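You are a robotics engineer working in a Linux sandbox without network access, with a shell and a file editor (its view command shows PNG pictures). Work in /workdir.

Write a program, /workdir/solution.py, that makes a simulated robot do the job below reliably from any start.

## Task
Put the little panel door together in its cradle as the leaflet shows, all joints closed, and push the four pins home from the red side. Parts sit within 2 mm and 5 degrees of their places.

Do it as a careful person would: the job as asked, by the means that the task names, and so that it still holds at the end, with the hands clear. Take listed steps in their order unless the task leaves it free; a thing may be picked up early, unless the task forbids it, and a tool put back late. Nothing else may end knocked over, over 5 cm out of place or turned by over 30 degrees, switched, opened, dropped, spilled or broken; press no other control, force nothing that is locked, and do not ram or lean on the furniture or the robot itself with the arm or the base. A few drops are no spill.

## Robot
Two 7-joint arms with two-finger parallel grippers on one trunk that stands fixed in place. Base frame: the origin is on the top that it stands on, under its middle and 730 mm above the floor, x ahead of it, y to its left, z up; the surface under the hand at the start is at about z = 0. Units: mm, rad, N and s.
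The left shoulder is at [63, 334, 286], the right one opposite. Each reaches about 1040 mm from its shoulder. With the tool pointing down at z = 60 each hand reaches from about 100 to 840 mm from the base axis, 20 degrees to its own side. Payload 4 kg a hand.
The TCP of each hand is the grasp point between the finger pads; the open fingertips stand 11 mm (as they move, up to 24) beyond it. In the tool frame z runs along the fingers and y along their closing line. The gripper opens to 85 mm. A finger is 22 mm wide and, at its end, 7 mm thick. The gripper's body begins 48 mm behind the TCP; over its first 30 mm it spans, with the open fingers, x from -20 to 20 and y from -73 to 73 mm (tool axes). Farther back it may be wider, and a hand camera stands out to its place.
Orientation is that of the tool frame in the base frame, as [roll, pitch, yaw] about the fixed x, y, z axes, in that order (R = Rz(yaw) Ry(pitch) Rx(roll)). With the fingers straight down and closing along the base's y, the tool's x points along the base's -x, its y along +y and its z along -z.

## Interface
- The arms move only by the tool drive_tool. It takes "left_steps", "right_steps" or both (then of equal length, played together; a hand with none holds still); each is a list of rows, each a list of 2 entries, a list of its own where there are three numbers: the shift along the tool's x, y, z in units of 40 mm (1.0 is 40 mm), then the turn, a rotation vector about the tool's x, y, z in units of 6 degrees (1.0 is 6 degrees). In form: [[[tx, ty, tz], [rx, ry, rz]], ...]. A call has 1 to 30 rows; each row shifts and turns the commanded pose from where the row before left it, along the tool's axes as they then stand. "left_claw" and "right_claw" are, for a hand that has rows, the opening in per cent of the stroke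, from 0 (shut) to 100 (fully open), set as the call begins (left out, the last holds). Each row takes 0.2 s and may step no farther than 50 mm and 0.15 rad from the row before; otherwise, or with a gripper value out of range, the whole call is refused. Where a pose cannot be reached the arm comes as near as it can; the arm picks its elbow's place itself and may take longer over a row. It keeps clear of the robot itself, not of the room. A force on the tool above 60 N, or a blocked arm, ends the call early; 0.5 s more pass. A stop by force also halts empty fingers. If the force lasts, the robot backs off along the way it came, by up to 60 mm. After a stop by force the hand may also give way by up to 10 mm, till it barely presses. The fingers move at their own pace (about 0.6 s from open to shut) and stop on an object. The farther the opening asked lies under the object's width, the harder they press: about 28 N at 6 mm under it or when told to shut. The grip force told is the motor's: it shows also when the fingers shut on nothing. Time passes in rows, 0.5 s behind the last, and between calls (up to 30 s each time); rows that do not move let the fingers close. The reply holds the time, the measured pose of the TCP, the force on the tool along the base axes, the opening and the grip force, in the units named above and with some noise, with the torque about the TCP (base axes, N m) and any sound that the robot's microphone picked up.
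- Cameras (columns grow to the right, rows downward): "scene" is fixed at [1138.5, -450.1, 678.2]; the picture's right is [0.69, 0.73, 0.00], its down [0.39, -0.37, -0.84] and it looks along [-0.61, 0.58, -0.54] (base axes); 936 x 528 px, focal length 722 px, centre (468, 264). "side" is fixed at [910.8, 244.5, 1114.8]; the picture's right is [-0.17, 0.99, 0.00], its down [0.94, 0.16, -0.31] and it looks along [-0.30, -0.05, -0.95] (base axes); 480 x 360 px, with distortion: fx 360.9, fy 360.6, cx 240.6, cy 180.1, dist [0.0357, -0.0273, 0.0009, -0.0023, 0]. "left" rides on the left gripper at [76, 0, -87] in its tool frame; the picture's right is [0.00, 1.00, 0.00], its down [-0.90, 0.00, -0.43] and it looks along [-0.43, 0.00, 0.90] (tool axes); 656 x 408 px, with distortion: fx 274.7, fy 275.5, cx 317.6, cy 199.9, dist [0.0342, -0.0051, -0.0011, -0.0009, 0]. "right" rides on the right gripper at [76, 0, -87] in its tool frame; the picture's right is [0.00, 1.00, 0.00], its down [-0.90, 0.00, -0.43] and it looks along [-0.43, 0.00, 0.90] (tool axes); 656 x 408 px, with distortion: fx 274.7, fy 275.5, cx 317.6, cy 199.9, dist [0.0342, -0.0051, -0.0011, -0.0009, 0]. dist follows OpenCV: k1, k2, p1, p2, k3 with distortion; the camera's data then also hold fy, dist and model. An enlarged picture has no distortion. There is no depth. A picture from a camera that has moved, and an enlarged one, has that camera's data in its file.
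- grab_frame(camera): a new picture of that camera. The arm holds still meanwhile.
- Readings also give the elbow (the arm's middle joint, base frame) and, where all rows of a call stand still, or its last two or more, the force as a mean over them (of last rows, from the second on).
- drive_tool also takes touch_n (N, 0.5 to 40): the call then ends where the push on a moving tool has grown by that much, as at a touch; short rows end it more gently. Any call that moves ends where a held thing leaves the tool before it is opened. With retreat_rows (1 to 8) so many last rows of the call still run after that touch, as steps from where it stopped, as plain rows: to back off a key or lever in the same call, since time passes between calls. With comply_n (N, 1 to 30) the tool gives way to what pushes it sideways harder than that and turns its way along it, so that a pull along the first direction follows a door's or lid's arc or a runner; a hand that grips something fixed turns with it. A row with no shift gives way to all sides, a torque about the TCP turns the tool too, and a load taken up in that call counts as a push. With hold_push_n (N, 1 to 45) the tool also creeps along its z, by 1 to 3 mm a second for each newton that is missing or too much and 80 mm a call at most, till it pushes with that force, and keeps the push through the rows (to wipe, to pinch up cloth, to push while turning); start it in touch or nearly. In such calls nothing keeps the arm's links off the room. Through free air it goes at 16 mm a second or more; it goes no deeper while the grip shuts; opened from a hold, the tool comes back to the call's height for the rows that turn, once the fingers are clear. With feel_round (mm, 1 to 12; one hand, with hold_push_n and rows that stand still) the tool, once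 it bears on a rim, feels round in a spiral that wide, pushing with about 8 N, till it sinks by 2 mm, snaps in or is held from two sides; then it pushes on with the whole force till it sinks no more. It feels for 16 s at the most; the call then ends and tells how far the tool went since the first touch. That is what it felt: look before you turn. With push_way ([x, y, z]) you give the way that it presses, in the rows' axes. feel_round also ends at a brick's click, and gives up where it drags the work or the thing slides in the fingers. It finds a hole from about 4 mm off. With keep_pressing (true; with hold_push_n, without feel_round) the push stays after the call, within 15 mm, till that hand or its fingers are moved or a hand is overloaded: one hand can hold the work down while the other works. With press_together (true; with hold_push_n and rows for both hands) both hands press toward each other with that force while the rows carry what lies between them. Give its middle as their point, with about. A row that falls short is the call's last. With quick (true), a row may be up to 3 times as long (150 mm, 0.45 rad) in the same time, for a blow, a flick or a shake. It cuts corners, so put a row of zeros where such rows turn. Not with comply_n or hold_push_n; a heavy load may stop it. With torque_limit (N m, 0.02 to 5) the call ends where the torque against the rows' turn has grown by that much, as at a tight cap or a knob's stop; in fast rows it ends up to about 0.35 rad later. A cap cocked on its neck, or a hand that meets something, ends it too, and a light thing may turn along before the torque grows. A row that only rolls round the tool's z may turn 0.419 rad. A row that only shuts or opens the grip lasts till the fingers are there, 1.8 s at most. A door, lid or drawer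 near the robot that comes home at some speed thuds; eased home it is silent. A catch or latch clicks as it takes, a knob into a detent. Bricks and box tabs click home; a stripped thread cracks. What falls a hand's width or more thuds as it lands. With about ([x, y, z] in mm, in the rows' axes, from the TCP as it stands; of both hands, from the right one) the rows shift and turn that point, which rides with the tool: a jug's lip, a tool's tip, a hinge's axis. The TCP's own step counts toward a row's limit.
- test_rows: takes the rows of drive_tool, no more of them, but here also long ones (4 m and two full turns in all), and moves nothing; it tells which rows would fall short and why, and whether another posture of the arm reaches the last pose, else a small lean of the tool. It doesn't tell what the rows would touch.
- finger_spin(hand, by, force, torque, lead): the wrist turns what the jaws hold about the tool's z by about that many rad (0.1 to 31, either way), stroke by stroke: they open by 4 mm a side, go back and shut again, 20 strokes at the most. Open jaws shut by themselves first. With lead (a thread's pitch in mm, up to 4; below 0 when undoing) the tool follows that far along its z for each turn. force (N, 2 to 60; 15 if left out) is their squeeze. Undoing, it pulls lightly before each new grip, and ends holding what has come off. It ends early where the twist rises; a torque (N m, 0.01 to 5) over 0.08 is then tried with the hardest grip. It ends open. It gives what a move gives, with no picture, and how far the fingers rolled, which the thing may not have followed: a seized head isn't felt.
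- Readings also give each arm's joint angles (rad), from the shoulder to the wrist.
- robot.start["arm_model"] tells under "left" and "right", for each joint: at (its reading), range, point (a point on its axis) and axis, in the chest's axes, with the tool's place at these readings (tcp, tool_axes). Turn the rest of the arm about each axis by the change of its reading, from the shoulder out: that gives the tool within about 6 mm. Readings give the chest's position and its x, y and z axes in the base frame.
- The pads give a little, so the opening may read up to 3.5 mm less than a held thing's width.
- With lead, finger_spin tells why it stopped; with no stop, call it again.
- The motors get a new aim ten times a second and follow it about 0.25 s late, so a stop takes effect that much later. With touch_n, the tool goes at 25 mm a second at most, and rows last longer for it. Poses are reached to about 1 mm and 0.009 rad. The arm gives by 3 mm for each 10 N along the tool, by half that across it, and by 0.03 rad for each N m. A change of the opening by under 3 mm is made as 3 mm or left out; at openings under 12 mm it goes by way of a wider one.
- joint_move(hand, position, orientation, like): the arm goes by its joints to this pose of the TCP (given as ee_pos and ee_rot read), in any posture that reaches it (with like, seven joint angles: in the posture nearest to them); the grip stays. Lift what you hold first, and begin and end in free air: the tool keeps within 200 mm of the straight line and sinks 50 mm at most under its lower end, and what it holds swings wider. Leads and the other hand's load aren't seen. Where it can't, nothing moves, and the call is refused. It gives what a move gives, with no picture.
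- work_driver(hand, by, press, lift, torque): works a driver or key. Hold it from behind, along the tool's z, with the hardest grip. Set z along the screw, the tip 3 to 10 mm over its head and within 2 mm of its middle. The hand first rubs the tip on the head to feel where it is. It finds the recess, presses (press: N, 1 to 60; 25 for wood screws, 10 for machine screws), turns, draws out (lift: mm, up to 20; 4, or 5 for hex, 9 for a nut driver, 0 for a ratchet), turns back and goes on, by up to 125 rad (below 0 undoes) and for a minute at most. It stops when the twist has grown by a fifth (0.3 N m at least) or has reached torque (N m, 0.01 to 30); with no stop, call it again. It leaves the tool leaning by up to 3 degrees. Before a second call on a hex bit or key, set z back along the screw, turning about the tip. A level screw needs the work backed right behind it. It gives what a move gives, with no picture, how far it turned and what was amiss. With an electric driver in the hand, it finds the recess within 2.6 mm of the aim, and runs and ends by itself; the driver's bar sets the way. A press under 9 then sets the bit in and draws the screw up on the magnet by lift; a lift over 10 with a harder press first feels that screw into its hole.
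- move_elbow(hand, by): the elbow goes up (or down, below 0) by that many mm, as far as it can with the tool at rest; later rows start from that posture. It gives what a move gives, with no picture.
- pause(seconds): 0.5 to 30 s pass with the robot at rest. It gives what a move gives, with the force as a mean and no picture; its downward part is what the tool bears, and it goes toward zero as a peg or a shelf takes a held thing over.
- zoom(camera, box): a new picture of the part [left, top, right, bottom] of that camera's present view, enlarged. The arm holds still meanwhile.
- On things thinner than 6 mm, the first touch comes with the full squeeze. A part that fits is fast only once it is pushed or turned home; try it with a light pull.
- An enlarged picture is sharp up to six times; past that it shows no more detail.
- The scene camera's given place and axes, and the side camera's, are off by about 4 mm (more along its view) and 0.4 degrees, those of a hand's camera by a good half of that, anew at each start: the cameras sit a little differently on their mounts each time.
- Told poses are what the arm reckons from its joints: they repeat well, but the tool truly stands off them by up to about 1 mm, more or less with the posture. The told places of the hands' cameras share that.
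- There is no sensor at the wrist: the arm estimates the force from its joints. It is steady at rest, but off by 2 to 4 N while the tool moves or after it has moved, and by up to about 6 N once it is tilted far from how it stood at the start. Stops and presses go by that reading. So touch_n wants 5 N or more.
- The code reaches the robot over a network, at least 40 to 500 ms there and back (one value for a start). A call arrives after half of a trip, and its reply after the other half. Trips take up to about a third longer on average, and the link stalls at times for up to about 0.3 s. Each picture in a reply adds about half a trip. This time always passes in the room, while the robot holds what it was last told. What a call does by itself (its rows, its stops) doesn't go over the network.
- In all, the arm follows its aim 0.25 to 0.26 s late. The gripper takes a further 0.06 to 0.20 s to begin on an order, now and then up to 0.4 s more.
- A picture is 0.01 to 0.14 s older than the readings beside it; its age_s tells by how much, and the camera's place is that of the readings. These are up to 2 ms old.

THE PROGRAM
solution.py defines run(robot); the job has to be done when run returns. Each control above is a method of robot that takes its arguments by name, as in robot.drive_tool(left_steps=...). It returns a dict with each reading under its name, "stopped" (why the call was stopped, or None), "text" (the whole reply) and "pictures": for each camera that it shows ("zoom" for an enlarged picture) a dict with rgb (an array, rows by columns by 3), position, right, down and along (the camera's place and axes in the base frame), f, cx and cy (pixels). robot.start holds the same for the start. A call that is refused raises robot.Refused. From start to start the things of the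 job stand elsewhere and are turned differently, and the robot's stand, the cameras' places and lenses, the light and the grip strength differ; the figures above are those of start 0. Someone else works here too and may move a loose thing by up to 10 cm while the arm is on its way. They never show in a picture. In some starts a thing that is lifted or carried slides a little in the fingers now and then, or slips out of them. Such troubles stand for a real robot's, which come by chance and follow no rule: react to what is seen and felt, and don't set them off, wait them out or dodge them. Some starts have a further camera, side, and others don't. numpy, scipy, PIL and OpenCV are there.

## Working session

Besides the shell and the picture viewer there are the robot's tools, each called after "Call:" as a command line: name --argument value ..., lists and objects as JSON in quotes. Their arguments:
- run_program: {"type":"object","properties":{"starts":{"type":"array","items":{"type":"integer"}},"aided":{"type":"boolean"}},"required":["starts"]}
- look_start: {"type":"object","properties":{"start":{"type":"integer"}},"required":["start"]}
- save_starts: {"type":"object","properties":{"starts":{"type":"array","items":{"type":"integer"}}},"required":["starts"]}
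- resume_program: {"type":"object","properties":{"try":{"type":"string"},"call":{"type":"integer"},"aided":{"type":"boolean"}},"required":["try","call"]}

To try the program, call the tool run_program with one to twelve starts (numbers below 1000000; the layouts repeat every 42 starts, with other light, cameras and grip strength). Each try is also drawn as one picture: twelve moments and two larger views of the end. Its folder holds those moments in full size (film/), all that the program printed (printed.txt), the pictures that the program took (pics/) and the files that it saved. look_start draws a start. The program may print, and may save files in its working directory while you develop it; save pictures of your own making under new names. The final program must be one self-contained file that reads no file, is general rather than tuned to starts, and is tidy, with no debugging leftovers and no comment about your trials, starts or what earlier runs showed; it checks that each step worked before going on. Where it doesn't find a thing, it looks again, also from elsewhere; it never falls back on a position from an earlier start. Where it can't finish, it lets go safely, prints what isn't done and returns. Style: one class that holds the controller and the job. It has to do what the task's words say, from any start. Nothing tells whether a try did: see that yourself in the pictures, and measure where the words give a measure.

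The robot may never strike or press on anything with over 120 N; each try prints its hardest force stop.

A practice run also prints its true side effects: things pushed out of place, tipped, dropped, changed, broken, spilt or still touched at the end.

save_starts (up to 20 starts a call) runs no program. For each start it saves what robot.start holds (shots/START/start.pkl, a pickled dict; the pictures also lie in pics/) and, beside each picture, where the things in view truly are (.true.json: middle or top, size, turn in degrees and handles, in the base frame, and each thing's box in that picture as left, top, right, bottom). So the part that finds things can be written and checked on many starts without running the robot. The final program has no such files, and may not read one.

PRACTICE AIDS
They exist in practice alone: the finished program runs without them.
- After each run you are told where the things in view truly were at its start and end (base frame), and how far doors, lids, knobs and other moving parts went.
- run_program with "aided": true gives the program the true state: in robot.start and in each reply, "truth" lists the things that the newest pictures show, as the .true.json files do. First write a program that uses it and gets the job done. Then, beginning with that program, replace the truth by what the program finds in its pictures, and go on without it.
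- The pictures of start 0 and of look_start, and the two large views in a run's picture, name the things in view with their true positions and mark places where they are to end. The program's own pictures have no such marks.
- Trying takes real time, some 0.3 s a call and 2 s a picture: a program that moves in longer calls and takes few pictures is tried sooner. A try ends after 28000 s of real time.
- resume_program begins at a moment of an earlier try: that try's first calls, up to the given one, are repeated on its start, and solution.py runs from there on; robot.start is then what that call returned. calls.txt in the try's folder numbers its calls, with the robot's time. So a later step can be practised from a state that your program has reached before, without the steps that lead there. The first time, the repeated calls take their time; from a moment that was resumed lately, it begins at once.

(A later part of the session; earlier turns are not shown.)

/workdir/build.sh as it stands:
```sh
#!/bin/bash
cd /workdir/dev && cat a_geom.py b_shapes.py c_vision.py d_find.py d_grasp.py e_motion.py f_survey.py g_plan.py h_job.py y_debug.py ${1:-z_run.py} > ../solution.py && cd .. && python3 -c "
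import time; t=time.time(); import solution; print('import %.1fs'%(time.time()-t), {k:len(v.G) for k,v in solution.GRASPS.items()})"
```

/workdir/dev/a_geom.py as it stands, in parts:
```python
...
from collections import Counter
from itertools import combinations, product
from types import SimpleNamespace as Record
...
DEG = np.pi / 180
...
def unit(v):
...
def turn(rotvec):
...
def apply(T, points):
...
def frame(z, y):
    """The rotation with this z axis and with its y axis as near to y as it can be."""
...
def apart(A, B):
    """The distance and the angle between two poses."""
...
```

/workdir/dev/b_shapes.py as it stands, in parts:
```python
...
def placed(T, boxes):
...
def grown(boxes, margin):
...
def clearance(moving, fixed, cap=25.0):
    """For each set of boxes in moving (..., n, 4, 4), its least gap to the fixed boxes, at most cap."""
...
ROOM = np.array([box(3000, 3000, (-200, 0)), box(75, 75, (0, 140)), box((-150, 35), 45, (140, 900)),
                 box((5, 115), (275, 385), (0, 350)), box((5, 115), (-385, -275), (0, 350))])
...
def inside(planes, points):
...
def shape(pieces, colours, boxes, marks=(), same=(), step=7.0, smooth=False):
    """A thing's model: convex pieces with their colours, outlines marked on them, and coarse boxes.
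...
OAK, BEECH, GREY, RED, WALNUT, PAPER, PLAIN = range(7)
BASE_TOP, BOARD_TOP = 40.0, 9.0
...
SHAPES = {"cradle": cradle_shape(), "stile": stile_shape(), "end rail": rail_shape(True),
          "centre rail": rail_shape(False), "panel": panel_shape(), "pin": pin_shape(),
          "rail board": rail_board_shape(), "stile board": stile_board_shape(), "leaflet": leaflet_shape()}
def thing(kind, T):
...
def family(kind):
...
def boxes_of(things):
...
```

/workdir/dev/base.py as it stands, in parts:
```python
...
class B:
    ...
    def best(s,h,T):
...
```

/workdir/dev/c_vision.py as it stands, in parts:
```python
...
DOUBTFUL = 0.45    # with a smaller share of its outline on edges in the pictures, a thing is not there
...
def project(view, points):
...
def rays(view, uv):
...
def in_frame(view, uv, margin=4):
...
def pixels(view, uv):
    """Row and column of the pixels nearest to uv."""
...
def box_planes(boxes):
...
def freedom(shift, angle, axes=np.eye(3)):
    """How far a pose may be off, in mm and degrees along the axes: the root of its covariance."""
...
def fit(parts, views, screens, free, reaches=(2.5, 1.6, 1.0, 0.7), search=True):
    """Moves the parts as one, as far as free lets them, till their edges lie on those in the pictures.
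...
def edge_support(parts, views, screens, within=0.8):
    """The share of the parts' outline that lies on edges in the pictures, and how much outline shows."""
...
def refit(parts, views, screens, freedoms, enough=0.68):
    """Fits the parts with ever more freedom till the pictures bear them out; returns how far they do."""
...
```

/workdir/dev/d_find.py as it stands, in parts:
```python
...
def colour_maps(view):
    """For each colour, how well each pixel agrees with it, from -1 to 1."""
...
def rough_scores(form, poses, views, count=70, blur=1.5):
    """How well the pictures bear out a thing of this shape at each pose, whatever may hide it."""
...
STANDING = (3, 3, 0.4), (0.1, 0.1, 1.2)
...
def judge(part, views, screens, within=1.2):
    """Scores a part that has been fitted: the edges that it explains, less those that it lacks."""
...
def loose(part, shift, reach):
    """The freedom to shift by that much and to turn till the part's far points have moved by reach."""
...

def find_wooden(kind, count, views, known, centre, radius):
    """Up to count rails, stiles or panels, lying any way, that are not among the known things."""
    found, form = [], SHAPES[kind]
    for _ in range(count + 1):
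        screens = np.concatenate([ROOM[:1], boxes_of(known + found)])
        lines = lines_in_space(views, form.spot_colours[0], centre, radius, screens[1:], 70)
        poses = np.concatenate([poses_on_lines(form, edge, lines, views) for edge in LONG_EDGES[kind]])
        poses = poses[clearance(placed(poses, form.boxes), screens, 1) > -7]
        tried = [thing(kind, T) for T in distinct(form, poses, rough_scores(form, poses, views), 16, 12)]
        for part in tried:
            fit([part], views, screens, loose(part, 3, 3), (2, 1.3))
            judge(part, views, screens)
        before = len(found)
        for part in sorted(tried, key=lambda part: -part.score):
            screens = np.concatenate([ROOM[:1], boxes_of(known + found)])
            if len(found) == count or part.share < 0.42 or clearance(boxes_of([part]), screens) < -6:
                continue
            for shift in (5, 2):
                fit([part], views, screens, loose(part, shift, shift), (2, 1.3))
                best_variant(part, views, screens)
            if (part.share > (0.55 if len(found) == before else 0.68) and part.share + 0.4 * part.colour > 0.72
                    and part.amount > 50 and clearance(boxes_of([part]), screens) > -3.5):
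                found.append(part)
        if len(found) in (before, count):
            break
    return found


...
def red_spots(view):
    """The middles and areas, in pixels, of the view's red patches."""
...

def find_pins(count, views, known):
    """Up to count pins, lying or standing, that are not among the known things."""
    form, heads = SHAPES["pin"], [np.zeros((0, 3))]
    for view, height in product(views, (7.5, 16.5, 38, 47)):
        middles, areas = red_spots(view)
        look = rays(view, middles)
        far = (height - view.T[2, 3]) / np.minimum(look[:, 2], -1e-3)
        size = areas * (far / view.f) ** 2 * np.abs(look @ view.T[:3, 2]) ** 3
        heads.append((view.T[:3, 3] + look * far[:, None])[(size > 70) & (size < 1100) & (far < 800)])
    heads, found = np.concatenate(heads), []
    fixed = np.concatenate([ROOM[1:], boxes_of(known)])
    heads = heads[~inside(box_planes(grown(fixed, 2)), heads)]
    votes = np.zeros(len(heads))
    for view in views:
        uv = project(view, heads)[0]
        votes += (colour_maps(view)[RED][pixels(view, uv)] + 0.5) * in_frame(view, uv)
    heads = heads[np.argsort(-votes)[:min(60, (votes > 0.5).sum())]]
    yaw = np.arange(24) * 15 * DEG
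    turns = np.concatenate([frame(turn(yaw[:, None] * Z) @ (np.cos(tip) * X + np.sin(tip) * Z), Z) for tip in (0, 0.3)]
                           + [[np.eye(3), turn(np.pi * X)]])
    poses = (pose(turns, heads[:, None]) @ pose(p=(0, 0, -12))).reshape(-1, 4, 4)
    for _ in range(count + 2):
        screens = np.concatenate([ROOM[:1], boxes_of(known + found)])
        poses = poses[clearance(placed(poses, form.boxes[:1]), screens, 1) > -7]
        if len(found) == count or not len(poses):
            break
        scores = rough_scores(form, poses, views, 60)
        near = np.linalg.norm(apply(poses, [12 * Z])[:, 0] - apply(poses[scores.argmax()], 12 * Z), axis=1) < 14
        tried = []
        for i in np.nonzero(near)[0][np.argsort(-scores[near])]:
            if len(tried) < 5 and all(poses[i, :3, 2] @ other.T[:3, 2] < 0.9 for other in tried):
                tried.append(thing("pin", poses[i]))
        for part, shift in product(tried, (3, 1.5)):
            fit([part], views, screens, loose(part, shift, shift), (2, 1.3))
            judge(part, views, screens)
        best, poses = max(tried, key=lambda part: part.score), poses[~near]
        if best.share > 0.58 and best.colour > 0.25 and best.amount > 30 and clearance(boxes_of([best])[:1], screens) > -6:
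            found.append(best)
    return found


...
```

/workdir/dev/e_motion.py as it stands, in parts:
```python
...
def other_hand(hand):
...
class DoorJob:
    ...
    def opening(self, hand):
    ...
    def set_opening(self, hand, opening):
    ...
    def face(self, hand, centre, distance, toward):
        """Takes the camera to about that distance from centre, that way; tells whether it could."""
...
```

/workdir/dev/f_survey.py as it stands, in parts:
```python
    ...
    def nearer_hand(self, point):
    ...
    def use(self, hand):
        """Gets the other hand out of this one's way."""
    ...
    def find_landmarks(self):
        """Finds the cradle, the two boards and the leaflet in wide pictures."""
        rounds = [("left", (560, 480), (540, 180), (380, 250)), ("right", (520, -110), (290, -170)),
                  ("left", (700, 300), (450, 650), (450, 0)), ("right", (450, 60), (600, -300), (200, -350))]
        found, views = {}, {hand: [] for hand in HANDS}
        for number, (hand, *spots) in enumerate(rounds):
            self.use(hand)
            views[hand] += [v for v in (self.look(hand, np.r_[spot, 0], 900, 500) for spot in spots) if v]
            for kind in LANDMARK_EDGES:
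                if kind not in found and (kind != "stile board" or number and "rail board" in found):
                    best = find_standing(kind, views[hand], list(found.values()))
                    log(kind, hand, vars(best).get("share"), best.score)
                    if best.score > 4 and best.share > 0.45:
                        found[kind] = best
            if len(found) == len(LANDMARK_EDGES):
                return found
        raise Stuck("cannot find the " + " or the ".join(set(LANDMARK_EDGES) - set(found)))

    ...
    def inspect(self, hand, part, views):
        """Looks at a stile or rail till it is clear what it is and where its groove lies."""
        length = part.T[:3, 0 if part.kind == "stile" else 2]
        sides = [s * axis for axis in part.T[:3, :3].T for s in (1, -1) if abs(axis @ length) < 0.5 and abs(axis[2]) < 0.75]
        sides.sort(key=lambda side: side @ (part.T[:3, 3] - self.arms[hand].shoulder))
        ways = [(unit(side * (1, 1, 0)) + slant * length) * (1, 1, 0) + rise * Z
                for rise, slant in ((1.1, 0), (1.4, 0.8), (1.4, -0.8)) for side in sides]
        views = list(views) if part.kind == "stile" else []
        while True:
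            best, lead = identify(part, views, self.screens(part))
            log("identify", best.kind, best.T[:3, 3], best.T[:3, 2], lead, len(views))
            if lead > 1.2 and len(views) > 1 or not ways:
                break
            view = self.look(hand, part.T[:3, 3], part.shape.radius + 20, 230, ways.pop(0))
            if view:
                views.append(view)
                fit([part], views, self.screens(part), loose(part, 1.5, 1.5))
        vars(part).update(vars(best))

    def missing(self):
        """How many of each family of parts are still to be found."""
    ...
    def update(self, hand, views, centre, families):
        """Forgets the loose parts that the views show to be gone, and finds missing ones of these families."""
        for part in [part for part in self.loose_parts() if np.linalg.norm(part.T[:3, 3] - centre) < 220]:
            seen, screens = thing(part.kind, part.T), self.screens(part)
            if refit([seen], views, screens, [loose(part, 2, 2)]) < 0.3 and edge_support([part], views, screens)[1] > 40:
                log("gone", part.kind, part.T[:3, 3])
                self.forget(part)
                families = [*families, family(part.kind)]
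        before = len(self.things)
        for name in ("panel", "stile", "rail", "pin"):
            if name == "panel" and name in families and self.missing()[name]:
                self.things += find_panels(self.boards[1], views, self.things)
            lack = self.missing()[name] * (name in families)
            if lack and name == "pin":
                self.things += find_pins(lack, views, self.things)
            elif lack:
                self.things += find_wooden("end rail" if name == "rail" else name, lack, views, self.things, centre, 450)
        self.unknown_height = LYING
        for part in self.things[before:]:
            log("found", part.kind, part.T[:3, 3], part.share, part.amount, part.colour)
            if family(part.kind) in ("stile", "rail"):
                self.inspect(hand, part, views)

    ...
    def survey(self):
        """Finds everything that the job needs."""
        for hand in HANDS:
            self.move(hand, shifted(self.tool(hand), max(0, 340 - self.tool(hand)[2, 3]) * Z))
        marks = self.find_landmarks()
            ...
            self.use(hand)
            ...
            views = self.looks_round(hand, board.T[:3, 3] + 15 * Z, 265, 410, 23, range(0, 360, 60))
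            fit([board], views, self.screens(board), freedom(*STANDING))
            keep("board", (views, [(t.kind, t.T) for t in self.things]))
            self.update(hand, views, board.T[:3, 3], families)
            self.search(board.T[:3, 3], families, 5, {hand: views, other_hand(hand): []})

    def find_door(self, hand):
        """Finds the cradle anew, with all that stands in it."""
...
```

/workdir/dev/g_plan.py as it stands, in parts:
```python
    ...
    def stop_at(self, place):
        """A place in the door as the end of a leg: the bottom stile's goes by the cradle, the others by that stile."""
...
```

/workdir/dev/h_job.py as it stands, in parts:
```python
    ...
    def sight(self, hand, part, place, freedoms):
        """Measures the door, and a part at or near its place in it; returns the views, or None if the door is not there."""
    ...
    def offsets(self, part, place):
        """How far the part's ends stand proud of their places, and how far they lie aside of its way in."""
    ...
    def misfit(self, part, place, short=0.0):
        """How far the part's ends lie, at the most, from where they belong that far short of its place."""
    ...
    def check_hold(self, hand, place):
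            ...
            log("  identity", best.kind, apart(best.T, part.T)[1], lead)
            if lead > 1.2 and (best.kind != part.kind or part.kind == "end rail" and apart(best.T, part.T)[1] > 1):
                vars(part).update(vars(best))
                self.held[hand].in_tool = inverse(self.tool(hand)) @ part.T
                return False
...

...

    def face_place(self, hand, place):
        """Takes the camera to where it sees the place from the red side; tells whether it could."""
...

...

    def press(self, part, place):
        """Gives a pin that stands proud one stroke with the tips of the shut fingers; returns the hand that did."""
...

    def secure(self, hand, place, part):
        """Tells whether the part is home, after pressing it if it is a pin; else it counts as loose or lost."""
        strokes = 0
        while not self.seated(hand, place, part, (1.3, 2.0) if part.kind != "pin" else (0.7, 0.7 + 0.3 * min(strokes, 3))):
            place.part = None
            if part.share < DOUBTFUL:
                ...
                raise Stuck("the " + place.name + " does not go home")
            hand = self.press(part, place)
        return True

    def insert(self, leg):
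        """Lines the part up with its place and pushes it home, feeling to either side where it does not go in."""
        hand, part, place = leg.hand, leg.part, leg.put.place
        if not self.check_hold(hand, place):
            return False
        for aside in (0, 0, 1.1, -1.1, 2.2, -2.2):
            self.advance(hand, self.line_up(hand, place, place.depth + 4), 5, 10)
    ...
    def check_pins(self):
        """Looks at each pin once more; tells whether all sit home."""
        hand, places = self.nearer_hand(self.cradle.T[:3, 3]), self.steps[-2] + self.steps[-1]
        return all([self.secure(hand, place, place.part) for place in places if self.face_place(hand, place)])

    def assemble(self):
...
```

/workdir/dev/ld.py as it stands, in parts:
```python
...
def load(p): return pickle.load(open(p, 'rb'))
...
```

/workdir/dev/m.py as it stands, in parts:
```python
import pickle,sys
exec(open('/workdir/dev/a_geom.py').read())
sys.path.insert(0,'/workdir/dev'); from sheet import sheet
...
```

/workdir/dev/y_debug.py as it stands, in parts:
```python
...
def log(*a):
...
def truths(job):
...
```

View /tmp/m.png

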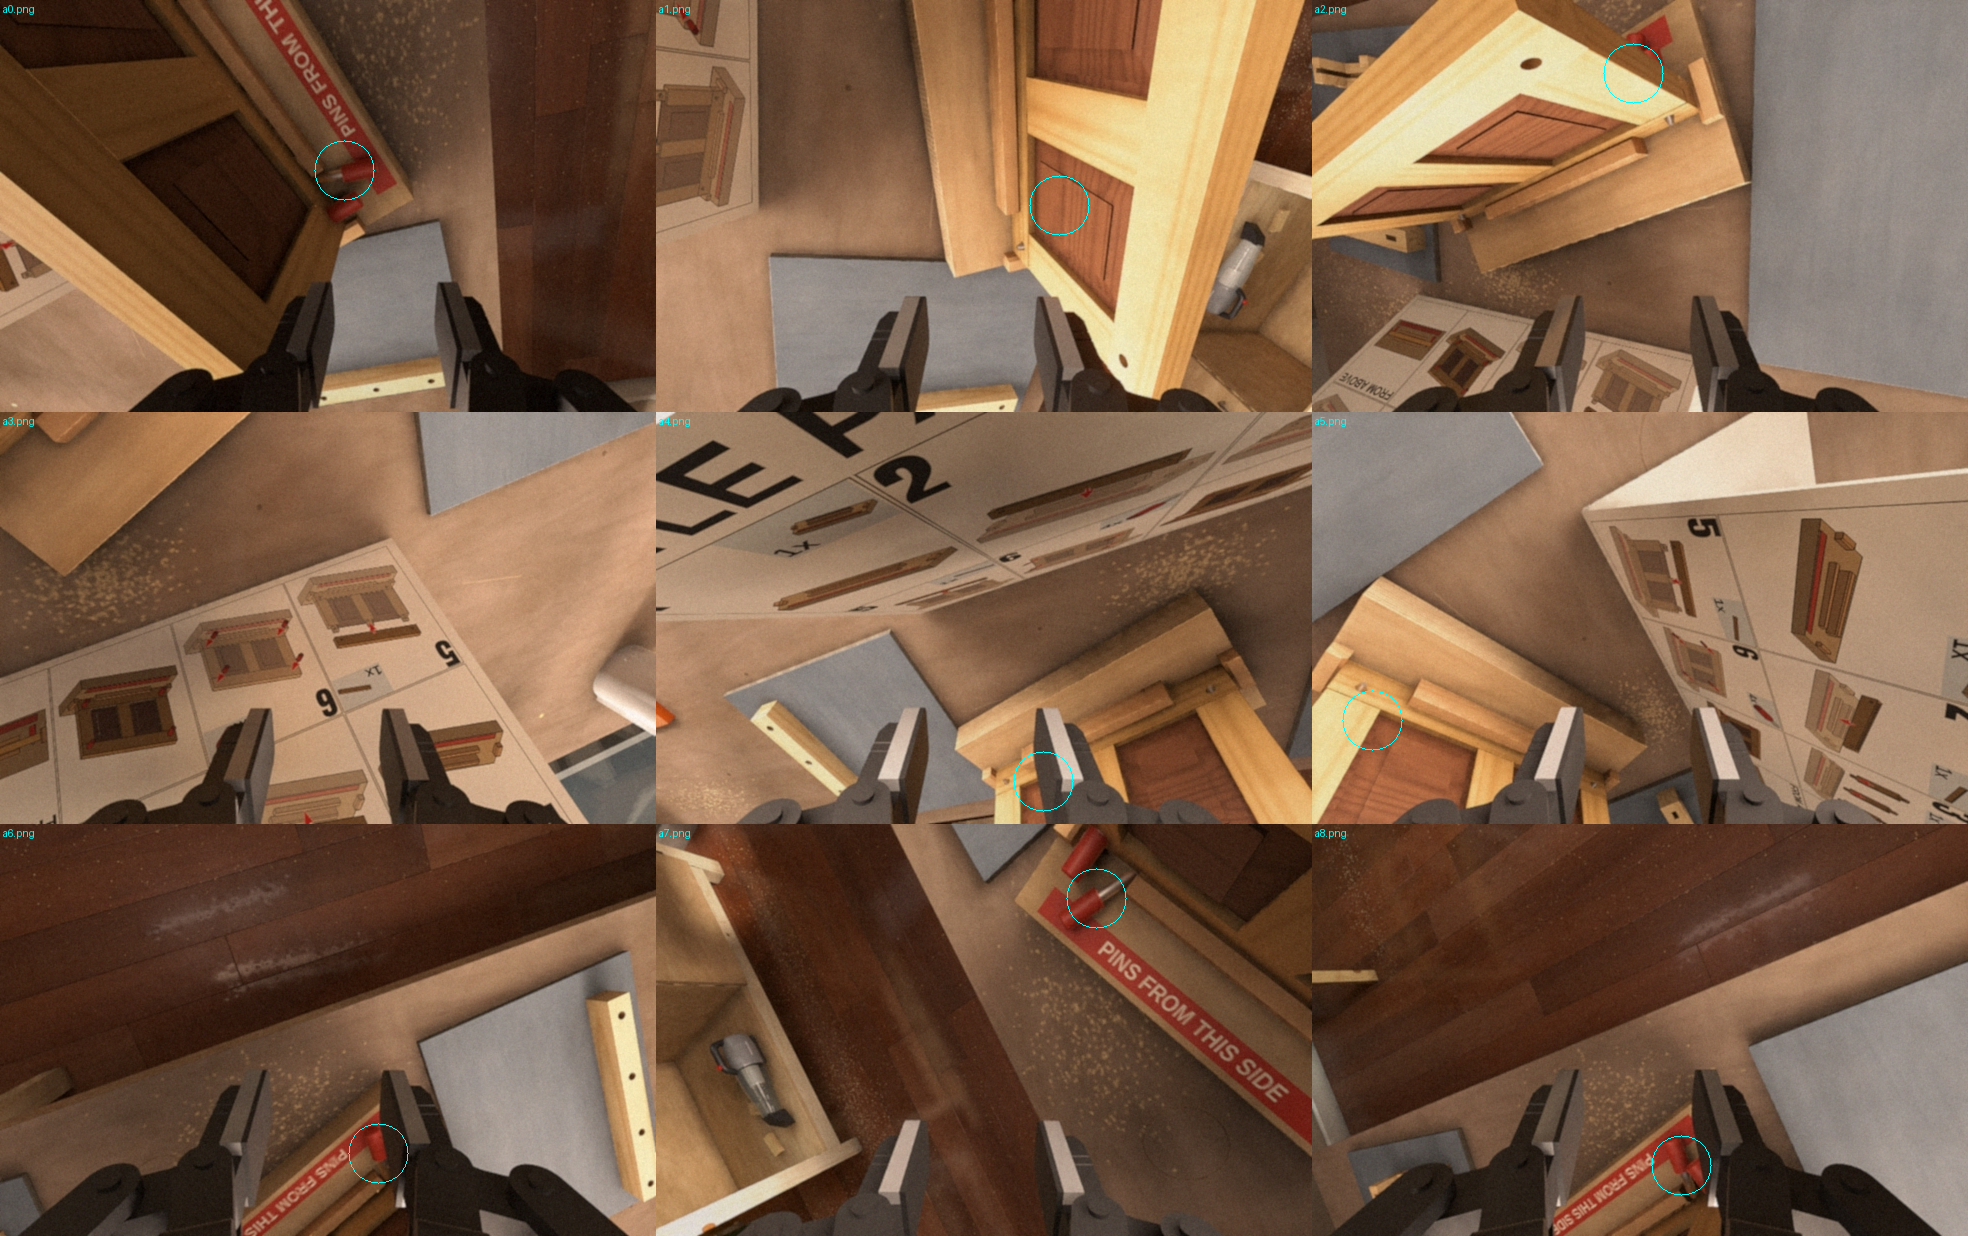

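```bash
cd /workdir && python3 - <<'E'
def sub(path, old, new):
    s=open(path).read(); assert s.count(old)==1, (path, old); open(path,'w').write(s.replace(old,new))
s=open('dev/d_find.py').read()
old=s[s.index("def find_pins("):s.index("    yaw = np.arange(24) * 15 * DEG\n    turns = np.concatenate([frame(turn(yaw")]
new='''def red_heads(views, known, centre):
    """Points round centre where a pin's head may be: at red patches of its size, and all over the cradle's red label."""
    def reddest(points, most):
        points = points[~inside(box_planes(grown(boxes_of(known), 2)), points)]
        votes = sum((colour_maps(view)[RED][pixels(view, uv)] + 0.5) * in_frame(view, uv)
                    for view in views for uv in project(view, points)[:1])
        order = np.argsort(-votes)
        return points[order[(votes[order] > 0.5) & (np.linalg.norm(points[order] - centre, axis=1) < 450)][:most]]

    heads = [np.zeros((0, 3))]
    for view, height in product(views, (7.5, 16.5, 38, 47)):
        middles, areas = red_spots(view)
        look = rays(view, middles)
        far = (height - view.T[2, 3]) / np.minimum(look[:, 2], -1e-3)
        size = areas * (far / view.f) ** 2 * np.abs(look @ view.T[:3, 2]) ** 3
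        heads.append((view.T[:3, 3] + look * far[:, None])[(size > 70) & (size < 1100) & (far < 800)])
    cradle = next(t for t in known if t.kind == "cradle")
    label = apply(cradle.T, list(product(range(-145, 146, 5), range(-68, -29, 5), [47.5])))
    return np.r_[reddest(np.concatenate(heads), 60), reddest(label, 300)]


def find_pins(count, views, known, centre):
    """Up to count pins, lying or standing, that are not among the known things."""
    form, heads, found = SHAPES["pin"], red_heads(views, known, centre), []
'''
open('dev/d_find.py','w').write(s.replace(old,new))
sub('dev/d_find.py','''    for _ in range(count + 2):
        screens = np.concatenate([ROOM[:1], boxes_of(known + found)])
        poses = poses[clearance(placed(poses, form.boxes[:1]), screens, 1) > -7]
        if len(found) == count or not len(poses):
            break
        scores = rough_scores(form, poses, views, 60)
''','''    scores = rough_scores(form, poses, views, 60)
    for _ in range(count + 4):
        screens = np.concatenate([ROOM[:1], boxes_of(known + found)])
        free = clearance(placed(poses, form.boxes[:1]), screens, 1) > -7
        poses, scores = poses[free], scores[free]
        if len(found) == count or not len(poses):
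            break
''')
sub('dev/d_find.py',"best, poses = max(tried, key=lambda part: part.score), poses[~near]","best, poses, scores = max(tried, key=lambda part: part.score), poses[~near], scores[~near]")
sub('dev/f_survey.py',"find_pins(lack, views, self.things)","find_pins(lack, views, self.things, centre)")
E
./build.sh; cat > dev/pn2.py <<'E'
from ld import *
import sys, time, solution
tries=[]
oj=solution.judge
def j2(part,*a):
    r=oj(part,*a); tries.append((part.share,part.colour,part.amount,part.T[:3,3].copy())); return r
solution.judge=j2
for f in sys.argv[1:]:
    d=load(f); views,things=d[:2]
    known=[thing(k,T) for k,T in things]; centre=d[2] if len(d)>2 else views[0].T[:3,3]*(1,1,0)
    lack=4-sum(t.kind=='pin' for t in known)
    if lack<1 or not views: continue
    tries.clear(); t=time.time(); P=find_pins(lack,views,known,centre)
    rest=[x for x in tries if all(np.linalg.norm(x[3]-p.T[:3,3])>25 for p in P) and x[2]>15]
    log(f[-26:],centre,lack,'%.1fs'%(time.time()-t),[(p.T[:3,3],p.share,p.colour,p.amount) for p in P],'| next',max(rest,key=lambda x:x[0]+.2*x[1],default=None))
E
cd dev; python3 pn2.py ../runs/028_start17/search_{763,781,789,804,813,821,829,836,844}.pkl ../runs/028_start17/search_{395,477,484,491,496}.pkl > /tmp/l1.txt & python3 pn2.py ../runs/028_start11/search_{043,049,056,068,493,502,508,514,521,527}.pkl ../runs/028_start{5,7,8,12,13,22}/board_0[23]*.pkl > /tmp/l2.txt; wait; cat /tmp/l1.txt /tmp/l2.txt
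```

```text
import 1.8s {'stile': 752, 'end rail': 1092, 'centre rail': 546, 'panel': 104, 'pin': 712}
028_start17/search_763.pkl [549.0 -140.4 0.0] 1 2.9s () | next (0.45 0.12 17.17 [599.7 168.1 44.7])
028_start17/search_781.pkl [360.2 -102.3 0.7] 1 5.9s () | next (0.66 0.84 18.35 [628.2 72.1 46.4])
028_start17/search_789.pkl [556.3 83.2 1.1] 1 1.8s () | next (0.51 0.73 45.18 [644.2 72.6 45.8])
028_start17/search_804.pkl [353.9 -294.0 0.4] 1 3.4s () | next (0.42 -0.03 28.99 [630.8 37.5 47.4])
028_start17/search_813.pkl [366.4 89.4 1.1] 1 1.8s () | next None
028_start17/search_821.pkl [746.2 77.0 1.1] 1 4.1s (([628.0 69.5 42.4] 0.63 0.68 98.11)) | next (0.50 0.60 122.82 [643.4 89.8 45.3])
028_start17/search_829.pkl [562.5 274.9 1.4] 1 9.2s (([617.0 160.5 44.3] 0.63 0.43 152.00)) | next (0.58 0.65 94.61 [628.5 69.5 41.6])
028_start17/search_836.pkl [752.4 268.7 1.4] 1 9.6s () | next (0.54 0.99 109.01 [638.7 94.6 35.7])
028_start17/search_844.pkl [372.6 281.1 1.4] 1 9.7s () | next (0.63 0.25 111.86 [603.3 202.1 46.9])
028_start17/search_395.pkl [609.9 -45.1 0.0] 1 2.5s (([631.9 -74.9 17.3] 0.72 0.69 128.31)) | next (0.55 0.90 64.37 [647.3 -72.1 -3.8])
028_start17/search_477.pkl [672.3 89.5 0.0] 1 4.2s (([635.2 212.1 44.2] 0.71 0.31 52.22)) | next (0.52 0.86 49.99 [710.7 105.6 35.9])
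028_start17/search_484.pkl [556.3 83.2 1.1] 1 6.0s () | next (0.44 0.56 90.41 [697.8 122.1 43.5])
028_start17/search_491.pkl [752.4 268.7 1.4] 1 6.2s () | next (0.48 0.58 63.15 [689.9 142.8 48.3])
028_start17/search_496.pkl [740.0 -114.6 0.7] 1 1.5s () | next (0.56 0.91 15.94 [677.3 114.3 49.0])
028_start11/search_043.pkl [553.6 -148.2 0.0] 1 4.2s (([334.5 -59.8 6.7] 0.74 0.52 111.90)) | next None
028_start11/search_049.pkl [557.2 -303.5 1.5] 1 3.3s (([334.7 -59.9 7.9] 0.66 0.53 98.57)) | next None
028_start11/search_056.pkl [362.9 -121.5 1.1] 1 3.4s (([335.9 -59.6 7.8] 0.75 0.57 130.51)) | next None
028_start11/search_068.pkl [548.6 69.3 0.7] 1 3.8s () | next (0.64 0.21 62.80 [572.9 283.7 48.0])
028_start11/search_493.pkl [418.2 229.8 0.0] 2 5.2s (([421.5 402.1 16.8] 0.81 0.54 39.88)) | next (0.49 0.80 52.15 [403.5 273.0 35.5])
028_start11/search_502.pkl [545.4 259.3 0.9] 2 9.2s () | next (0.74 0.43 120.60 [503.2 285.3 39.9])
028_start11/search_508.pkl [359.2 67.4 1.0] 2 8.7s (([342.5 -36.7 9.5] 0.73 0.64 55.58)) | next (0.60 0.64 55.67 [333.6 -59.9 6.3])
028_start11/search_514.pkl [549.2 71.2 1.0] 2 8.4s (([334.7 -58.5 8.1] 0.77 0.57 68.89)) | next (0.44 0.90 40.38 [606.1 292.8 40.1])
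028_start11/search_521.pkl [351.7 443.5 0.8] 2 6.0s (([422.0 401.8 17.7] 0.86 0.53 76.57)) | next (0.46 0.80 43.66 [404.7 268.6 36.1])
028_start11/search_527.pkl [541.6 447.3 0.8] 1 7.8s (([473.6 288.4 51.1] 0.61 0.28 129.81)) | next (0.45 0.57 72.36 [435.7 273.3 40.7])
s/028_start5/board_032.pkl [653.7 -172.9 0.0] 4 6.8s (([485.0 -211.4 17.2] 0.69 0.66 106.30) ([544.4 -205.1 17.5] 0.73 0.63 109.77) ([382.1 -203.3 17.0] 0.70 0.51 106.47) ([659.2 -118.0 27.7] 0.71 0.72 82.40)) | next (0.34 0.24 63.40 [477.5 -234.9 11.8])
s/028_start7/board_032.pkl [706.5 -124.7 0.0] 4 4.2s (([616.8 -256.7 26.8] 0.77 0.74 81.65) ([504.3 -255.9 27.2] 0.75 0.77 87.16) ([691.4 -180.8 16.6] 0.76 0.52 110.44) ([687.9 -225.4 17.1] 0.76 0.66 108.17)) | next (0.59 0.76 60.09 [706.4 -229.2 -4.0])
s/028_start8/board_032.pkl [463.2 -121.7 0.0] 4 3.3s (([371.5 -216.1 16.1] 0.74 0.68 106.55) ([324.4 -302.3 14.5] 0.78 0.61 99.34) ([392.7 -130.7 15.5] 0.76 0.55 114.37) ([104.1 -89.3 9.0] 0.71 0.53 71.30)) | next (0.55 0.77 53.38 [312.5 -317.2 -4.8])
/028_start12/board_034.pkl [386.8 -219.7 0.0] 4 3.3s (([270.4 -99.4 15.5] 0.68 0.58 120.00) ([207.3 -339.9 15.5] 0.75 0.64 97.94) ([237.8 -75.2 16.5] 0.69 0.59 118.20) ([196.7 -17.4 26.1] 0.70 0.77 84.61)) | next (0.59 0.91 53.29 [212.1 -356.6 -4.8])
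/028_start13/board_032.pkl [726.4 -134.8 0.0] 4 3.0s (([482.3 -189.1 16.9] 0.79 0.70 103.59) ([676.4 -236.6 16.7] 0.78 0.61 107.31) ([407.9 -227.1 27.4] 0.79 0.79 88.16) ([433.5 -193.9 17.2] 0.79 0.52 98.12)) | next (0.64 0.86 56.82 [692.7 -236.0 -2.6])
/028_start22/board_032.pkl [382.1 -193.2 0.0] 4 3.0s (([270.6 -277.1 15.4] 0.73 0.72 102.43) ([155.6 -280.3 15.4] 0.77 0.66 107.73) ([322.9 -31.5 5.4] 0.76 0.61 86.68) ([40.2 -233.1 5.5] 0.70 0.67 73.61)) | next (0.59 0.86 58.22 [139.5 -275.8 -3.9])
```

```bash
cd /workdir && python3 - <<'E'
def sub(path, old, new):
    s=open(path).read(); assert s.count(old)==1, (path, old); open(path,'w').write(s.replace(old,new))
sub('dev/d_find.py','''            fit([part], views, screens, loose(part, shift, shift), (2, 1.3))
            judge(part, views, screens)
        best, poses, scores''','''            fit([part], views, screens, freedom((shift, shift, 0.6), 2 * shift), (2, 1.3))
            judge(part, views, screens)
        best, poses, scores''')
E
./build.sh; python3 - <<'E'
s=open('/workdir/dev/pn2.py').read()
s=s.replace("tries.append((part.share,part.colour,part.amount,part.T[:3,3].copy()))","part.sh=edge_support([part],a[0],np.concatenate([a[1],grown(boxes_of([part])[:1],2.5)]),1.2); tries.append((part.share,part.colour,part.amount,part.T[:3,3].copy(),part.sh))").replace("p.colour,p.amount)","p.colour,p.amount,p.sh)")
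open('/workdir/dev/pn2.py','w').write(s)
E
cd dev; python3 pn2.py ../runs/028_start17/search_{781,789,821,829,836,844}.pkl ../runs/028_start17/search_{395,477,484,491,496}.pkl ../runs/018_start{3,4,10}/board_0[23]*.pkl  > /tmp/l1.txt & python3 pn2.py ../runs/028_start11/search_{043,068,493,502,508,514,527}.pkl ../runs/028_start{5,7,8,12,13,22}/board_0[23]*.pkl > /tmp/l2.txt; wait; cat /tmp/l1.txt /tmp/l2.txt
```

```text
import 2.1s {'stile': 752, 'end rail': 1092, 'centre rail': 546, 'panel': 104, 'pin': 712}
028_start17/search_781.pkl [360.2 -102.3 0.7] 1 7.2s () | next (0.66 0.84 18.33 [628.2 72.5 46.2] (0.00 0.00))
028_start17/search_789.pkl [556.3 83.2 1.1] 1 2.3s () | next (0.50 0.75 45.21 [644.2 72.6 46.0] (0.56 9.04))
028_start17/search_821.pkl [746.2 77.0 1.1] 1 3.6s (([628.1 69.5 42.4] 0.63 0.67 96.88 (0.73 18.46))) | next None
028_start17/search_829.pkl [562.5 274.9 1.4] 1 9.1s (([620.9 152.1 46.5] 0.61 0.42 155.32 (0.65 44.21))) | next (0.59 0.61 96.49 [628.2 69.6 42.5] (0.66 14.81))
028_start17/search_836.pkl [752.4 268.7 1.4] 1 10.5s () | next (0.53 0.81 131.49 [631.8 69.3 42.7] (0.57 4.52))
028_start17/search_844.pkl [372.6 281.1 1.4] 1 9.9s (([603.2 202.6 46.9] 0.63 0.25 112.04 (0.66 22.52))) | next (0.52 0.60 177.56 [589.6 235.7 45.4] (0.69 35.61))
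028_start17/search_395.pkl [609.9 -45.1 0.0] 1 2.4s (([632.0 -74.9 17.0] 0.71 0.69 128.02 (0.44 35.06))) | next None
028_start17/search_477.pkl [672.3 89.5 0.0] 1 5.0s (([634.8 212.5 47.5] 0.69 0.31 50.80 (0.61 23.00))) | next (0.44 0.69 90.35 [686.2 143.7 48.2] (0.54 22.05))
028_start17/search_484.pkl [556.3 83.2 1.1] 1 7.3s () | next (0.65 0.28 25.93 [472.6 -261.4 16.2] (0.67 6.84))
028_start17/search_491.pkl [752.4 268.7 1.4] 1 6.3s () | next (0.48 0.58 63.16 [690.0 142.8 48.3] (0.70 15.12))
028_start17/search_496.pkl [740.0 -114.6 0.7] 1 2.0s () | next (0.54 0.85 15.56 [688.9 129.7 45.0] (0.00 0.00))
s/018_start3/board_032.pkl [698.6 -160.1 0.0] 4 6.0s (([612.5 -188.7 16.4] 0.75 0.71 107.47 (0.51 26.85)) ([543.9 -103.7 16.2] 0.73 0.70 112.55 (0.45 29.07)) ([651.1 -178.0 16.5] 0.75 0.67 111.43 (0.56 29.85)) ([465.6 -259.2 17.0] 0.74 0.34 73.77 (0.65 20.21))) | next None
s/018_start4/board_033.pkl [713.3 -123.3 0.0] 4 6.6s (([637.7 -146.8 16.2] 0.69 0.54 109.43 (0.53 28.10)) ([605.4 -293.5 7.4] 0.71 0.66 97.93 (0.54 32.70)) ([592.6 -11.2 14.3] 0.68 0.39 110.83 (0.63 25.94)) ([423.0 1.1 15.9] 0.69 0.52 93.99 (0.54 25.02))) | next None
028_start11/search_043.pkl [553.6 -148.2 0.0] 1 4.5s (([334.5 -59.8 7.1] 0.74 0.51 110.93 (0.70 40.89))) | next None
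028_start11/search_068.pkl [548.6 69.3 0.7] 1 3.0s (([497.6 275.6 47.5] 0.62 0.28 51.77 (0.73 12.82))) | next (0.56 0.70 22.83 [326.8 -62.7 4.0] (0.81 0.66))
028_start11/search_493.pkl [418.2 229.8 0.0] 2 5.4s (([421.5 402.1 16.7] 0.81 0.54 39.86 (0.72 6.59))) | next (0.48 0.70 56.33 [597.4 294.9 44.2] (0.58 9.18))
028_start11/search_502.pkl [545.4 259.3 0.9] 2 10.3s (([501.2 285.1 46.1] 0.68 0.43 151.54 (0.68 40.09))) | next (0.69 0.38 149.34 [531.6 288.8 46.9] (0.66 41.76))
028_start11/search_508.pkl [359.2 67.4 1.0] 2 9.1s () | next (0.58 0.76 51.14 [333.1 -61.0 4.1] (0.72 0.69))
028_start11/search_514.pkl [549.2 71.2 1.0] 2 9.3s (([341.7 -36.8 4.6] 0.70 0.66 55.30 (0.00 0.00))) | next (0.52 0.63 70.03 [331.5 -63.5 4.4] (0.44 0.97))
028_start11/search_527.pkl [541.6 447.3 0.8] 1 7.0s (([471.2 285.9 48.4] 0.64 0.37 117.31 (0.76 33.96))) | next (0.45 0.48 89.95 [445.5 278.7 43.8] (0.83 2.87))
s/028_start5/board_032.pkl [653.7 -172.9 0.0] 4 7.0s (([484.8 -211.4 16.8] 0.69 0.66 105.62 (0.48 28.72)) ([544.5 -205.1 17.1] 0.73 0.63 109.57 (0.64 29.94)) ([382.1 -202.9 14.3] 0.64 0.52 102.80 (0.53 23.43)) ([659.4 -118.0 26.9] 0.70 0.70 83.07 (0.66 7.22))) | next (0.29 0.23 114.85 [645.8 -132.2 47.0] (0.17 37.72))
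s/028_start7/board_032.pkl [706.5 -124.7 0.0] 4 6.5s (([616.9 -256.8 26.5] 0.76 0.74 81.79 (0.66 5.26)) ([504.3 -255.9 26.7] 0.75 0.76 87.40 (0.70 4.90)) ([691.7 -181.6 14.4] 0.70 0.51 102.93 (0.50 26.31)) ([688.0 -225.5 16.8] 0.76 0.67 107.15 (0.60 26.91))) | next (0.58 0.76 60.04 [706.5 -229.1 -4.3] (0.00 0.00))
s/028_start8/board_032.pkl [463.2 -121.7 0.0] 4 6.3s (([371.5 -216.1 16.2] 0.73 0.68 106.94 (0.57 27.00)) ([324.3 -302.7 13.8] 0.77 0.61 98.04 (0.63 27.72)) ([392.8 -130.6 14.5] 0.74 0.56 113.49 (0.64 31.06)) ([103.1 -89.7 7.5] 0.73 0.52 61.96 (0.59 13.14))) | next (0.56 0.77 53.42 [312.5 -317.1 -4.6] (0.00 0.00))
/028_start12/board_034.pkl [386.8 -219.7 0.0] 4 5.6s (([270.3 -99.7 16.1] 0.68 0.58 120.08 (0.50 31.30)) ([207.5 -339.8 16.1] 0.75 0.63 99.14 (0.64 21.94)) ([237.8 -75.2 16.4] 0.70 0.59 117.97 (0.50 34.94)) ([196.8 -17.6 26.0] 0.70 0.74 84.32 (0.50 7.83))) | next (0.28 0.42 100.01 [230.8 -50.5 12.8] (0.02 15.95))
/028_start13/board_032.pkl [726.4 -134.8 0.0] 4 5.2s (([482.3 -189.1 16.8] 0.79 0.70 103.52 (0.66 25.56)) ([676.4 -236.6 16.5] 0.78 0.60 106.78 (0.65 31.46)) ([407.7 -227.2 26.8] 0.79 0.79 87.97 (0.78 6.17)) ([433.5 -194.0 16.9] 0.80 0.50 97.76 (0.70 29.86))) | next (0.38 0.14 111.35 [428.3 -227.9 43.5] (0.31 30.20))
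/028_start22/board_032.pkl [382.1 -193.2 0.0] 4 3.3s (([270.6 -276.9 14.1] 0.71 0.73 97.87 (0.60 19.84)) ([155.7 -280.3 16.0] 0.76 0.65 108.23 (0.58 28.47)) ([322.0 -31.9 6.9] 0.75 0.61 84.19 (0.63 20.57)) ([41.4 -231.3 7.6] 0.71 0.68 75.12 (0.48 19.08))) | next (0.33 0.61 68.15 [54.6 -243.7 28.4] (0.09 15.66))Traceback (most recent call last):
  File "/workdir/dev/pn2.py", line 9, in <module>
    d=load(f); views,things=d[:2]
  File "/workdir/dev/ld.py", line 5, in load
    def load(p): return pickle.load(open(p, 'rb'))
                                    ~~~~^^^^^^^^^
FileNotFoundError: [Errno 2] No such file or directory: '../runs/018_start10/board_0[23]*.pkl'
```

```bash
cd /workdir && python3 - <<'E'
def sub(path, old, new):
    s=open(path).read(); assert s.count(old)==1, (path, old); open(path,'w').write(s.replace(old,new))
sub('dev/d_find.py','freedom((shift, shift, 0.6), 2 * shift), (2, 1.3))','loose(part, shift, shift), (2, 1.3))')
sub('dev/d_find.py',"free = clearance(placed(poses, form.boxes[:1]), screens, 1) > -7","free = clearance(placed(poses, form.boxes), screens, 1) > -7")
sub('dev/d_find.py',"""        if best.share > 0.58 and best.colour > 0.25 and best.amount > 30 and clearance(boxes_of([best])[:1], screens) > -6:
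""","""        red_enough = 0.55 if best.T[2, 3] > BASE_TOP else 0.25
        if best.share > 0.58 and best.colour > red_enough and best.amount > 30 and clearance(boxes_of([best]), screens) > -6:
""")
# survey
sub('dev/f_survey.py','''        length = part.T[:3, 0 if part.kind == "stile" else 2]
        sides = [s * axis for axis in part.T[:3, :3].T for s in (1, -1) if abs(axis @ length) < 0.5 and abs(axis[2]) < 0.75]
        sides.sort(key=lambda side: side @ (part.T[:3, 3] - self.arms[hand].shoulder))
        ways = [(unit(side * (1, 1, 0)) + slant * length) * (1, 1, 0) + rise * Z
                for rise, slant in ((1.1, 0), (1.4, 0.8), (1.4, -0.8)) for side in sides]
        views = list(views) if part.kind == "stile" else []
''','''        grooved, plain = part.T[:3, 2 if part.kind == "stile" else 0], part.T[:3, 1]
        side = unit((grooved if abs(grooved[2]) < 0.75 else plain) * (1, 1, 0))
        side *= np.sign(side @ (self.arms[hand].shoulder - part.T[:3, 3]))
        ways = [sign * side + slant * np.cross(Z, side) + rise * Z
                for rise, slant in ((1.1, 0.3), (1.4, -0.8), (1.4, 0.9)) for sign in (1, -1)]
        views = list(views) if part.kind == "stile" else []
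''')
sub('dev/f_survey.py','''        """Looks at a stile or rail till it is clear what it is and where its groove lies."""''',
'''        """Looks at a stile or rail till it is clear what it is and where its groove lies; tells whether that is news."""''')
sub('dev/f_survey.py','''        vars(part).update(vars(best))

    def missing''','''        return revise(part, best)

    def missing''')
sub('dev/d_find.py','''def find_wooden(''','''def revise(part, variant):
    """Makes the part that variant of itself; tells whether this changes it."""
    changed = variant.kind != part.kind or part.kind != "centre rail" and apart(variant.T, part.T)[1] > 1
    if changed:
        vars(part).update(vars(variant))
    return changed


def find_wooden(''')
sub('dev/h_job.py','''            if lead > 1.2 and (best.kind != part.kind or part.kind == "end rail" and apart(best.T, part.T)[1] > 1):
                vars(part).update(vars(best))
''','''            if lead > 1.2 and revise(part, best):
''')
sub('dev/f_survey.py','''            fit([board], views, self.screens(board), freedom(*STANDING))
''','''            fit([board], views, self.screens(board), freedom(*STANDING))
            refit([marks["leaflet"]], views, self.screens(marks["leaflet"]), [freedom(*STANDING)])
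''')
sub('dev/f_survey.py','''            self.use(hand)
            more = self''','''            self.use(hand)
            if self.opening(hand) < 80:
                self.set_opening(hand, 85)
            more = self''')
s=open('dev/h_job.py').read()
old=s[s.index("    def face_place("):s.index("    def press(")]
new='''    def viewpoints(self, hand, place):
        """Takes a camera to one spot after another from where it sees the place from the red side; yields its hand."""
        outward, distance = 1 if place.T[0, 3] > 0 else -1, 200 + SHAPES[place.kind].radius
        for hand, aside in product((hand, other_hand(hand)), (0.6, -0.6, 0.2)):
            self.use(hand)
            toward = self.cradle.T[:3, :3] @ (aside * outward, -0.45 if place.kind == "pin" else -1, 1)
            if self.face(hand, self.stop_at(place).T[:3, 3], distance, toward):
                yield hand

    def seated(self, hands, place, part, limits):
        """Checks that the part sits home, by a limit for a first look and one for later looks, taken by these hands."""
        place.part, axes = part, self.stop_at(place).T[:3, :3]
        freedoms = [freedom(1.5, 1 / DEG / part.shape.radius), freedom((0.8, 0.8, 8), 1.5 / DEG / part.shape.radius, axes),
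                    freedom(6, 4 / DEG / part.shape.radius)]
        for look, hand in zip(range(4), hands):
            part.T, part.share = self.stop_at(place).T, 0.0
            if not self.sight(hand, part, place, freedoms):
                self.find_door(hand)
            log("RESULT", place.name, part.share, self.misfit(part, place), self.offsets(part, place), truths(self))
            if part.share > DOUBTFUL and self.misfit(part, place) < limits[look > 0]:
                part.T = self.stop_at(place).T
                return True
            if part.share > DOUBTFUL and look:
                break
        return False

'''
open('dev/h_job.py','w').write(s.replace(old,new))
sub('dev/h_job.py','''        while not self.seated(hand, place, part, (1.3, 2.0) if part.kind != "pin" else (0.7, 0.7 + 0.3 * min(strokes, 3))):
''','''        while not self.seated(chain([hand], self.viewpoints(hand, place)), place, part,
                              (1.3, 2.0) if part.kind != "pin" else (0.7, 0.7 + 0.3 * min(strokes, 3))):
''')
sub('dev/h_job.py','''            hand = self.press(part, place)
        return True
''','''            hand = self.press(part, place)
        if family(part.kind) == "rail":
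            seen = thing(part.kind, part.T)
            if self.inspect(hand, part, []):
                place.part, part.out = None, self.stop_at(place).out
            else:
                part.T = seen.T
        return place.part is part
''')
sub('dev/h_job.py','''        hand, places = self.nearer_hand(self.cradle.T[:3, 3]), self.steps[-2] + self.steps[-1]
        return all([self.secure(hand, place, place.part) for place in places if self.face_place(hand, place)])
''','''        nearer, places = self.nearer_hand(self.cradle.T[:3, 3]), self.steps[-2] + self.steps[-1]
        return all([self.secure(hand, place, place.part) for place in places
                    for hand in islice(self.viewpoints(nearer, place), 1)])
''')
sub('dev/a_geom.py',"from itertools import combinations, product","from itertools import chain, combinations, islice, product")
E
grep -n "self.secure\|self.seated\|face_place" dev/[efgh]_*.py; sed -n '/^ *4[5-8][0-9] /p' runs/028_start11/log.txt | cut -c1-220 | head -30
```

```text
dev/h_job.py:440:        while not self.seated(chain([hand], self.viewpoints(hand, place)), place, part,
dev/h_job.py:473:                return self.secure(hand, place, part)
dev/h_job.py:510:                    self.secure(hand, place, part)
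dev/h_job.py:563:        return all([self.secure(hand, place, place.part) for place in places
453     advance True 0.56 [0.9 0.6 -0.1] 37.70
454 closed [0.0 -0.1 0.2][-0.2 -0.0 -0.3] 14.30 [0.1 0.9 -0.2]
460   door [-0.6 0.0 0.4][-0.0 -0.0 -0.0] (0.84 202.94) False
460   scene [0.3 0.1 -1.0][-0.1 -0.0 -0.0] 0.78 377.51
460   part [-0.5 1.2 0.4][-0.1 -0.0 0.0] ((0.85 50.45) (0.86 33.31))
460   room 7.52
461     advance True 1.06 [0.5 0.9 0.5] 14.30
463   door [0.0 -0.1 0.9][0.1 0.0 -0.0] (0.67 378.49) False
463   scene [0.1 -0.0 -0.8][-0.1 -0.0 0.0] 0.79 441.68
463   part [-0.5 -0.1 0.0][-0.8 -0.1 0.1] ((0.87 43.51) (0.83 26.13))
467     advance True 0.40 [0.4 2.8 0.9] 14.30
469   depth 5.02 nominal 10.21 0.67 st[0,0,57]/0 st[0,6,211]/178 pi[-118,-12,63]/92 pi[117,-11,63]/92 pi[117,-24,206
472   depth 9.68 nominal 10.18 0.71 st[0,0,57]/0 st[-1,1,211]/180 pi[-118,-12,63]/92 pi[117,-11,63]/92 ra[117,1,134]
473 TRUTH-OFF drawbore pin [423.0 402.0 17.0] -4.00 90 179.32
476   door [-0.2 -0.3 -0.4][0.0 -0.0 0.1] (0.70 468.43) False
476   scene [-0.2 0.9 0.0][0.1 0.1 0.1] 0.73 497.84
476   part [0.0 0.0 0.0][0.0 0.0 0.0] ((0.16 34.38) (0.29 19.50))
476 RESULT second upper pin 0.42 0.00 ([0.0 0.0] [0.0 0.0]) st[0,0,57]/0 st[-1,1,211]/180 pi[-118,-12,63]/92 pi[116,-11,63]/92 ra[117,1,134]/0 ra[0,0,134]/0 ra[-118,0,134]/0 pa[58,1,134]/0 pa[-59,0,134]/0
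480   door [0.5 1.0 0.3][0.0 -0.1 -0.0] (0.76 758.83) False
480   scene [-0.7 -0.7 -0.7][-0.0 0.1 0.0] 0.74 497.29
480   part [0.0 0.0 0.0][0.0 0.0 0.0] ((0.21 47.33) (0.32 19.48))
480 RESULT second upper pin 0.39 0.00 ([-0.0 -0.0] [0.0 0.0]) st[0,0,57]/0 st[-1,1,211]/180 pi[-118,-12,63]/92 pi[116,-11,63]/92 ra[117,1,134]/0 ra[0,0,134]/0 ra[-118,0,134]/0 pa[58,1,134]/0 pa[-60,0,134]/0
480 FAILED pin
480 search left [418.2 229.8 0.0] Counter({'pin': 2})
```

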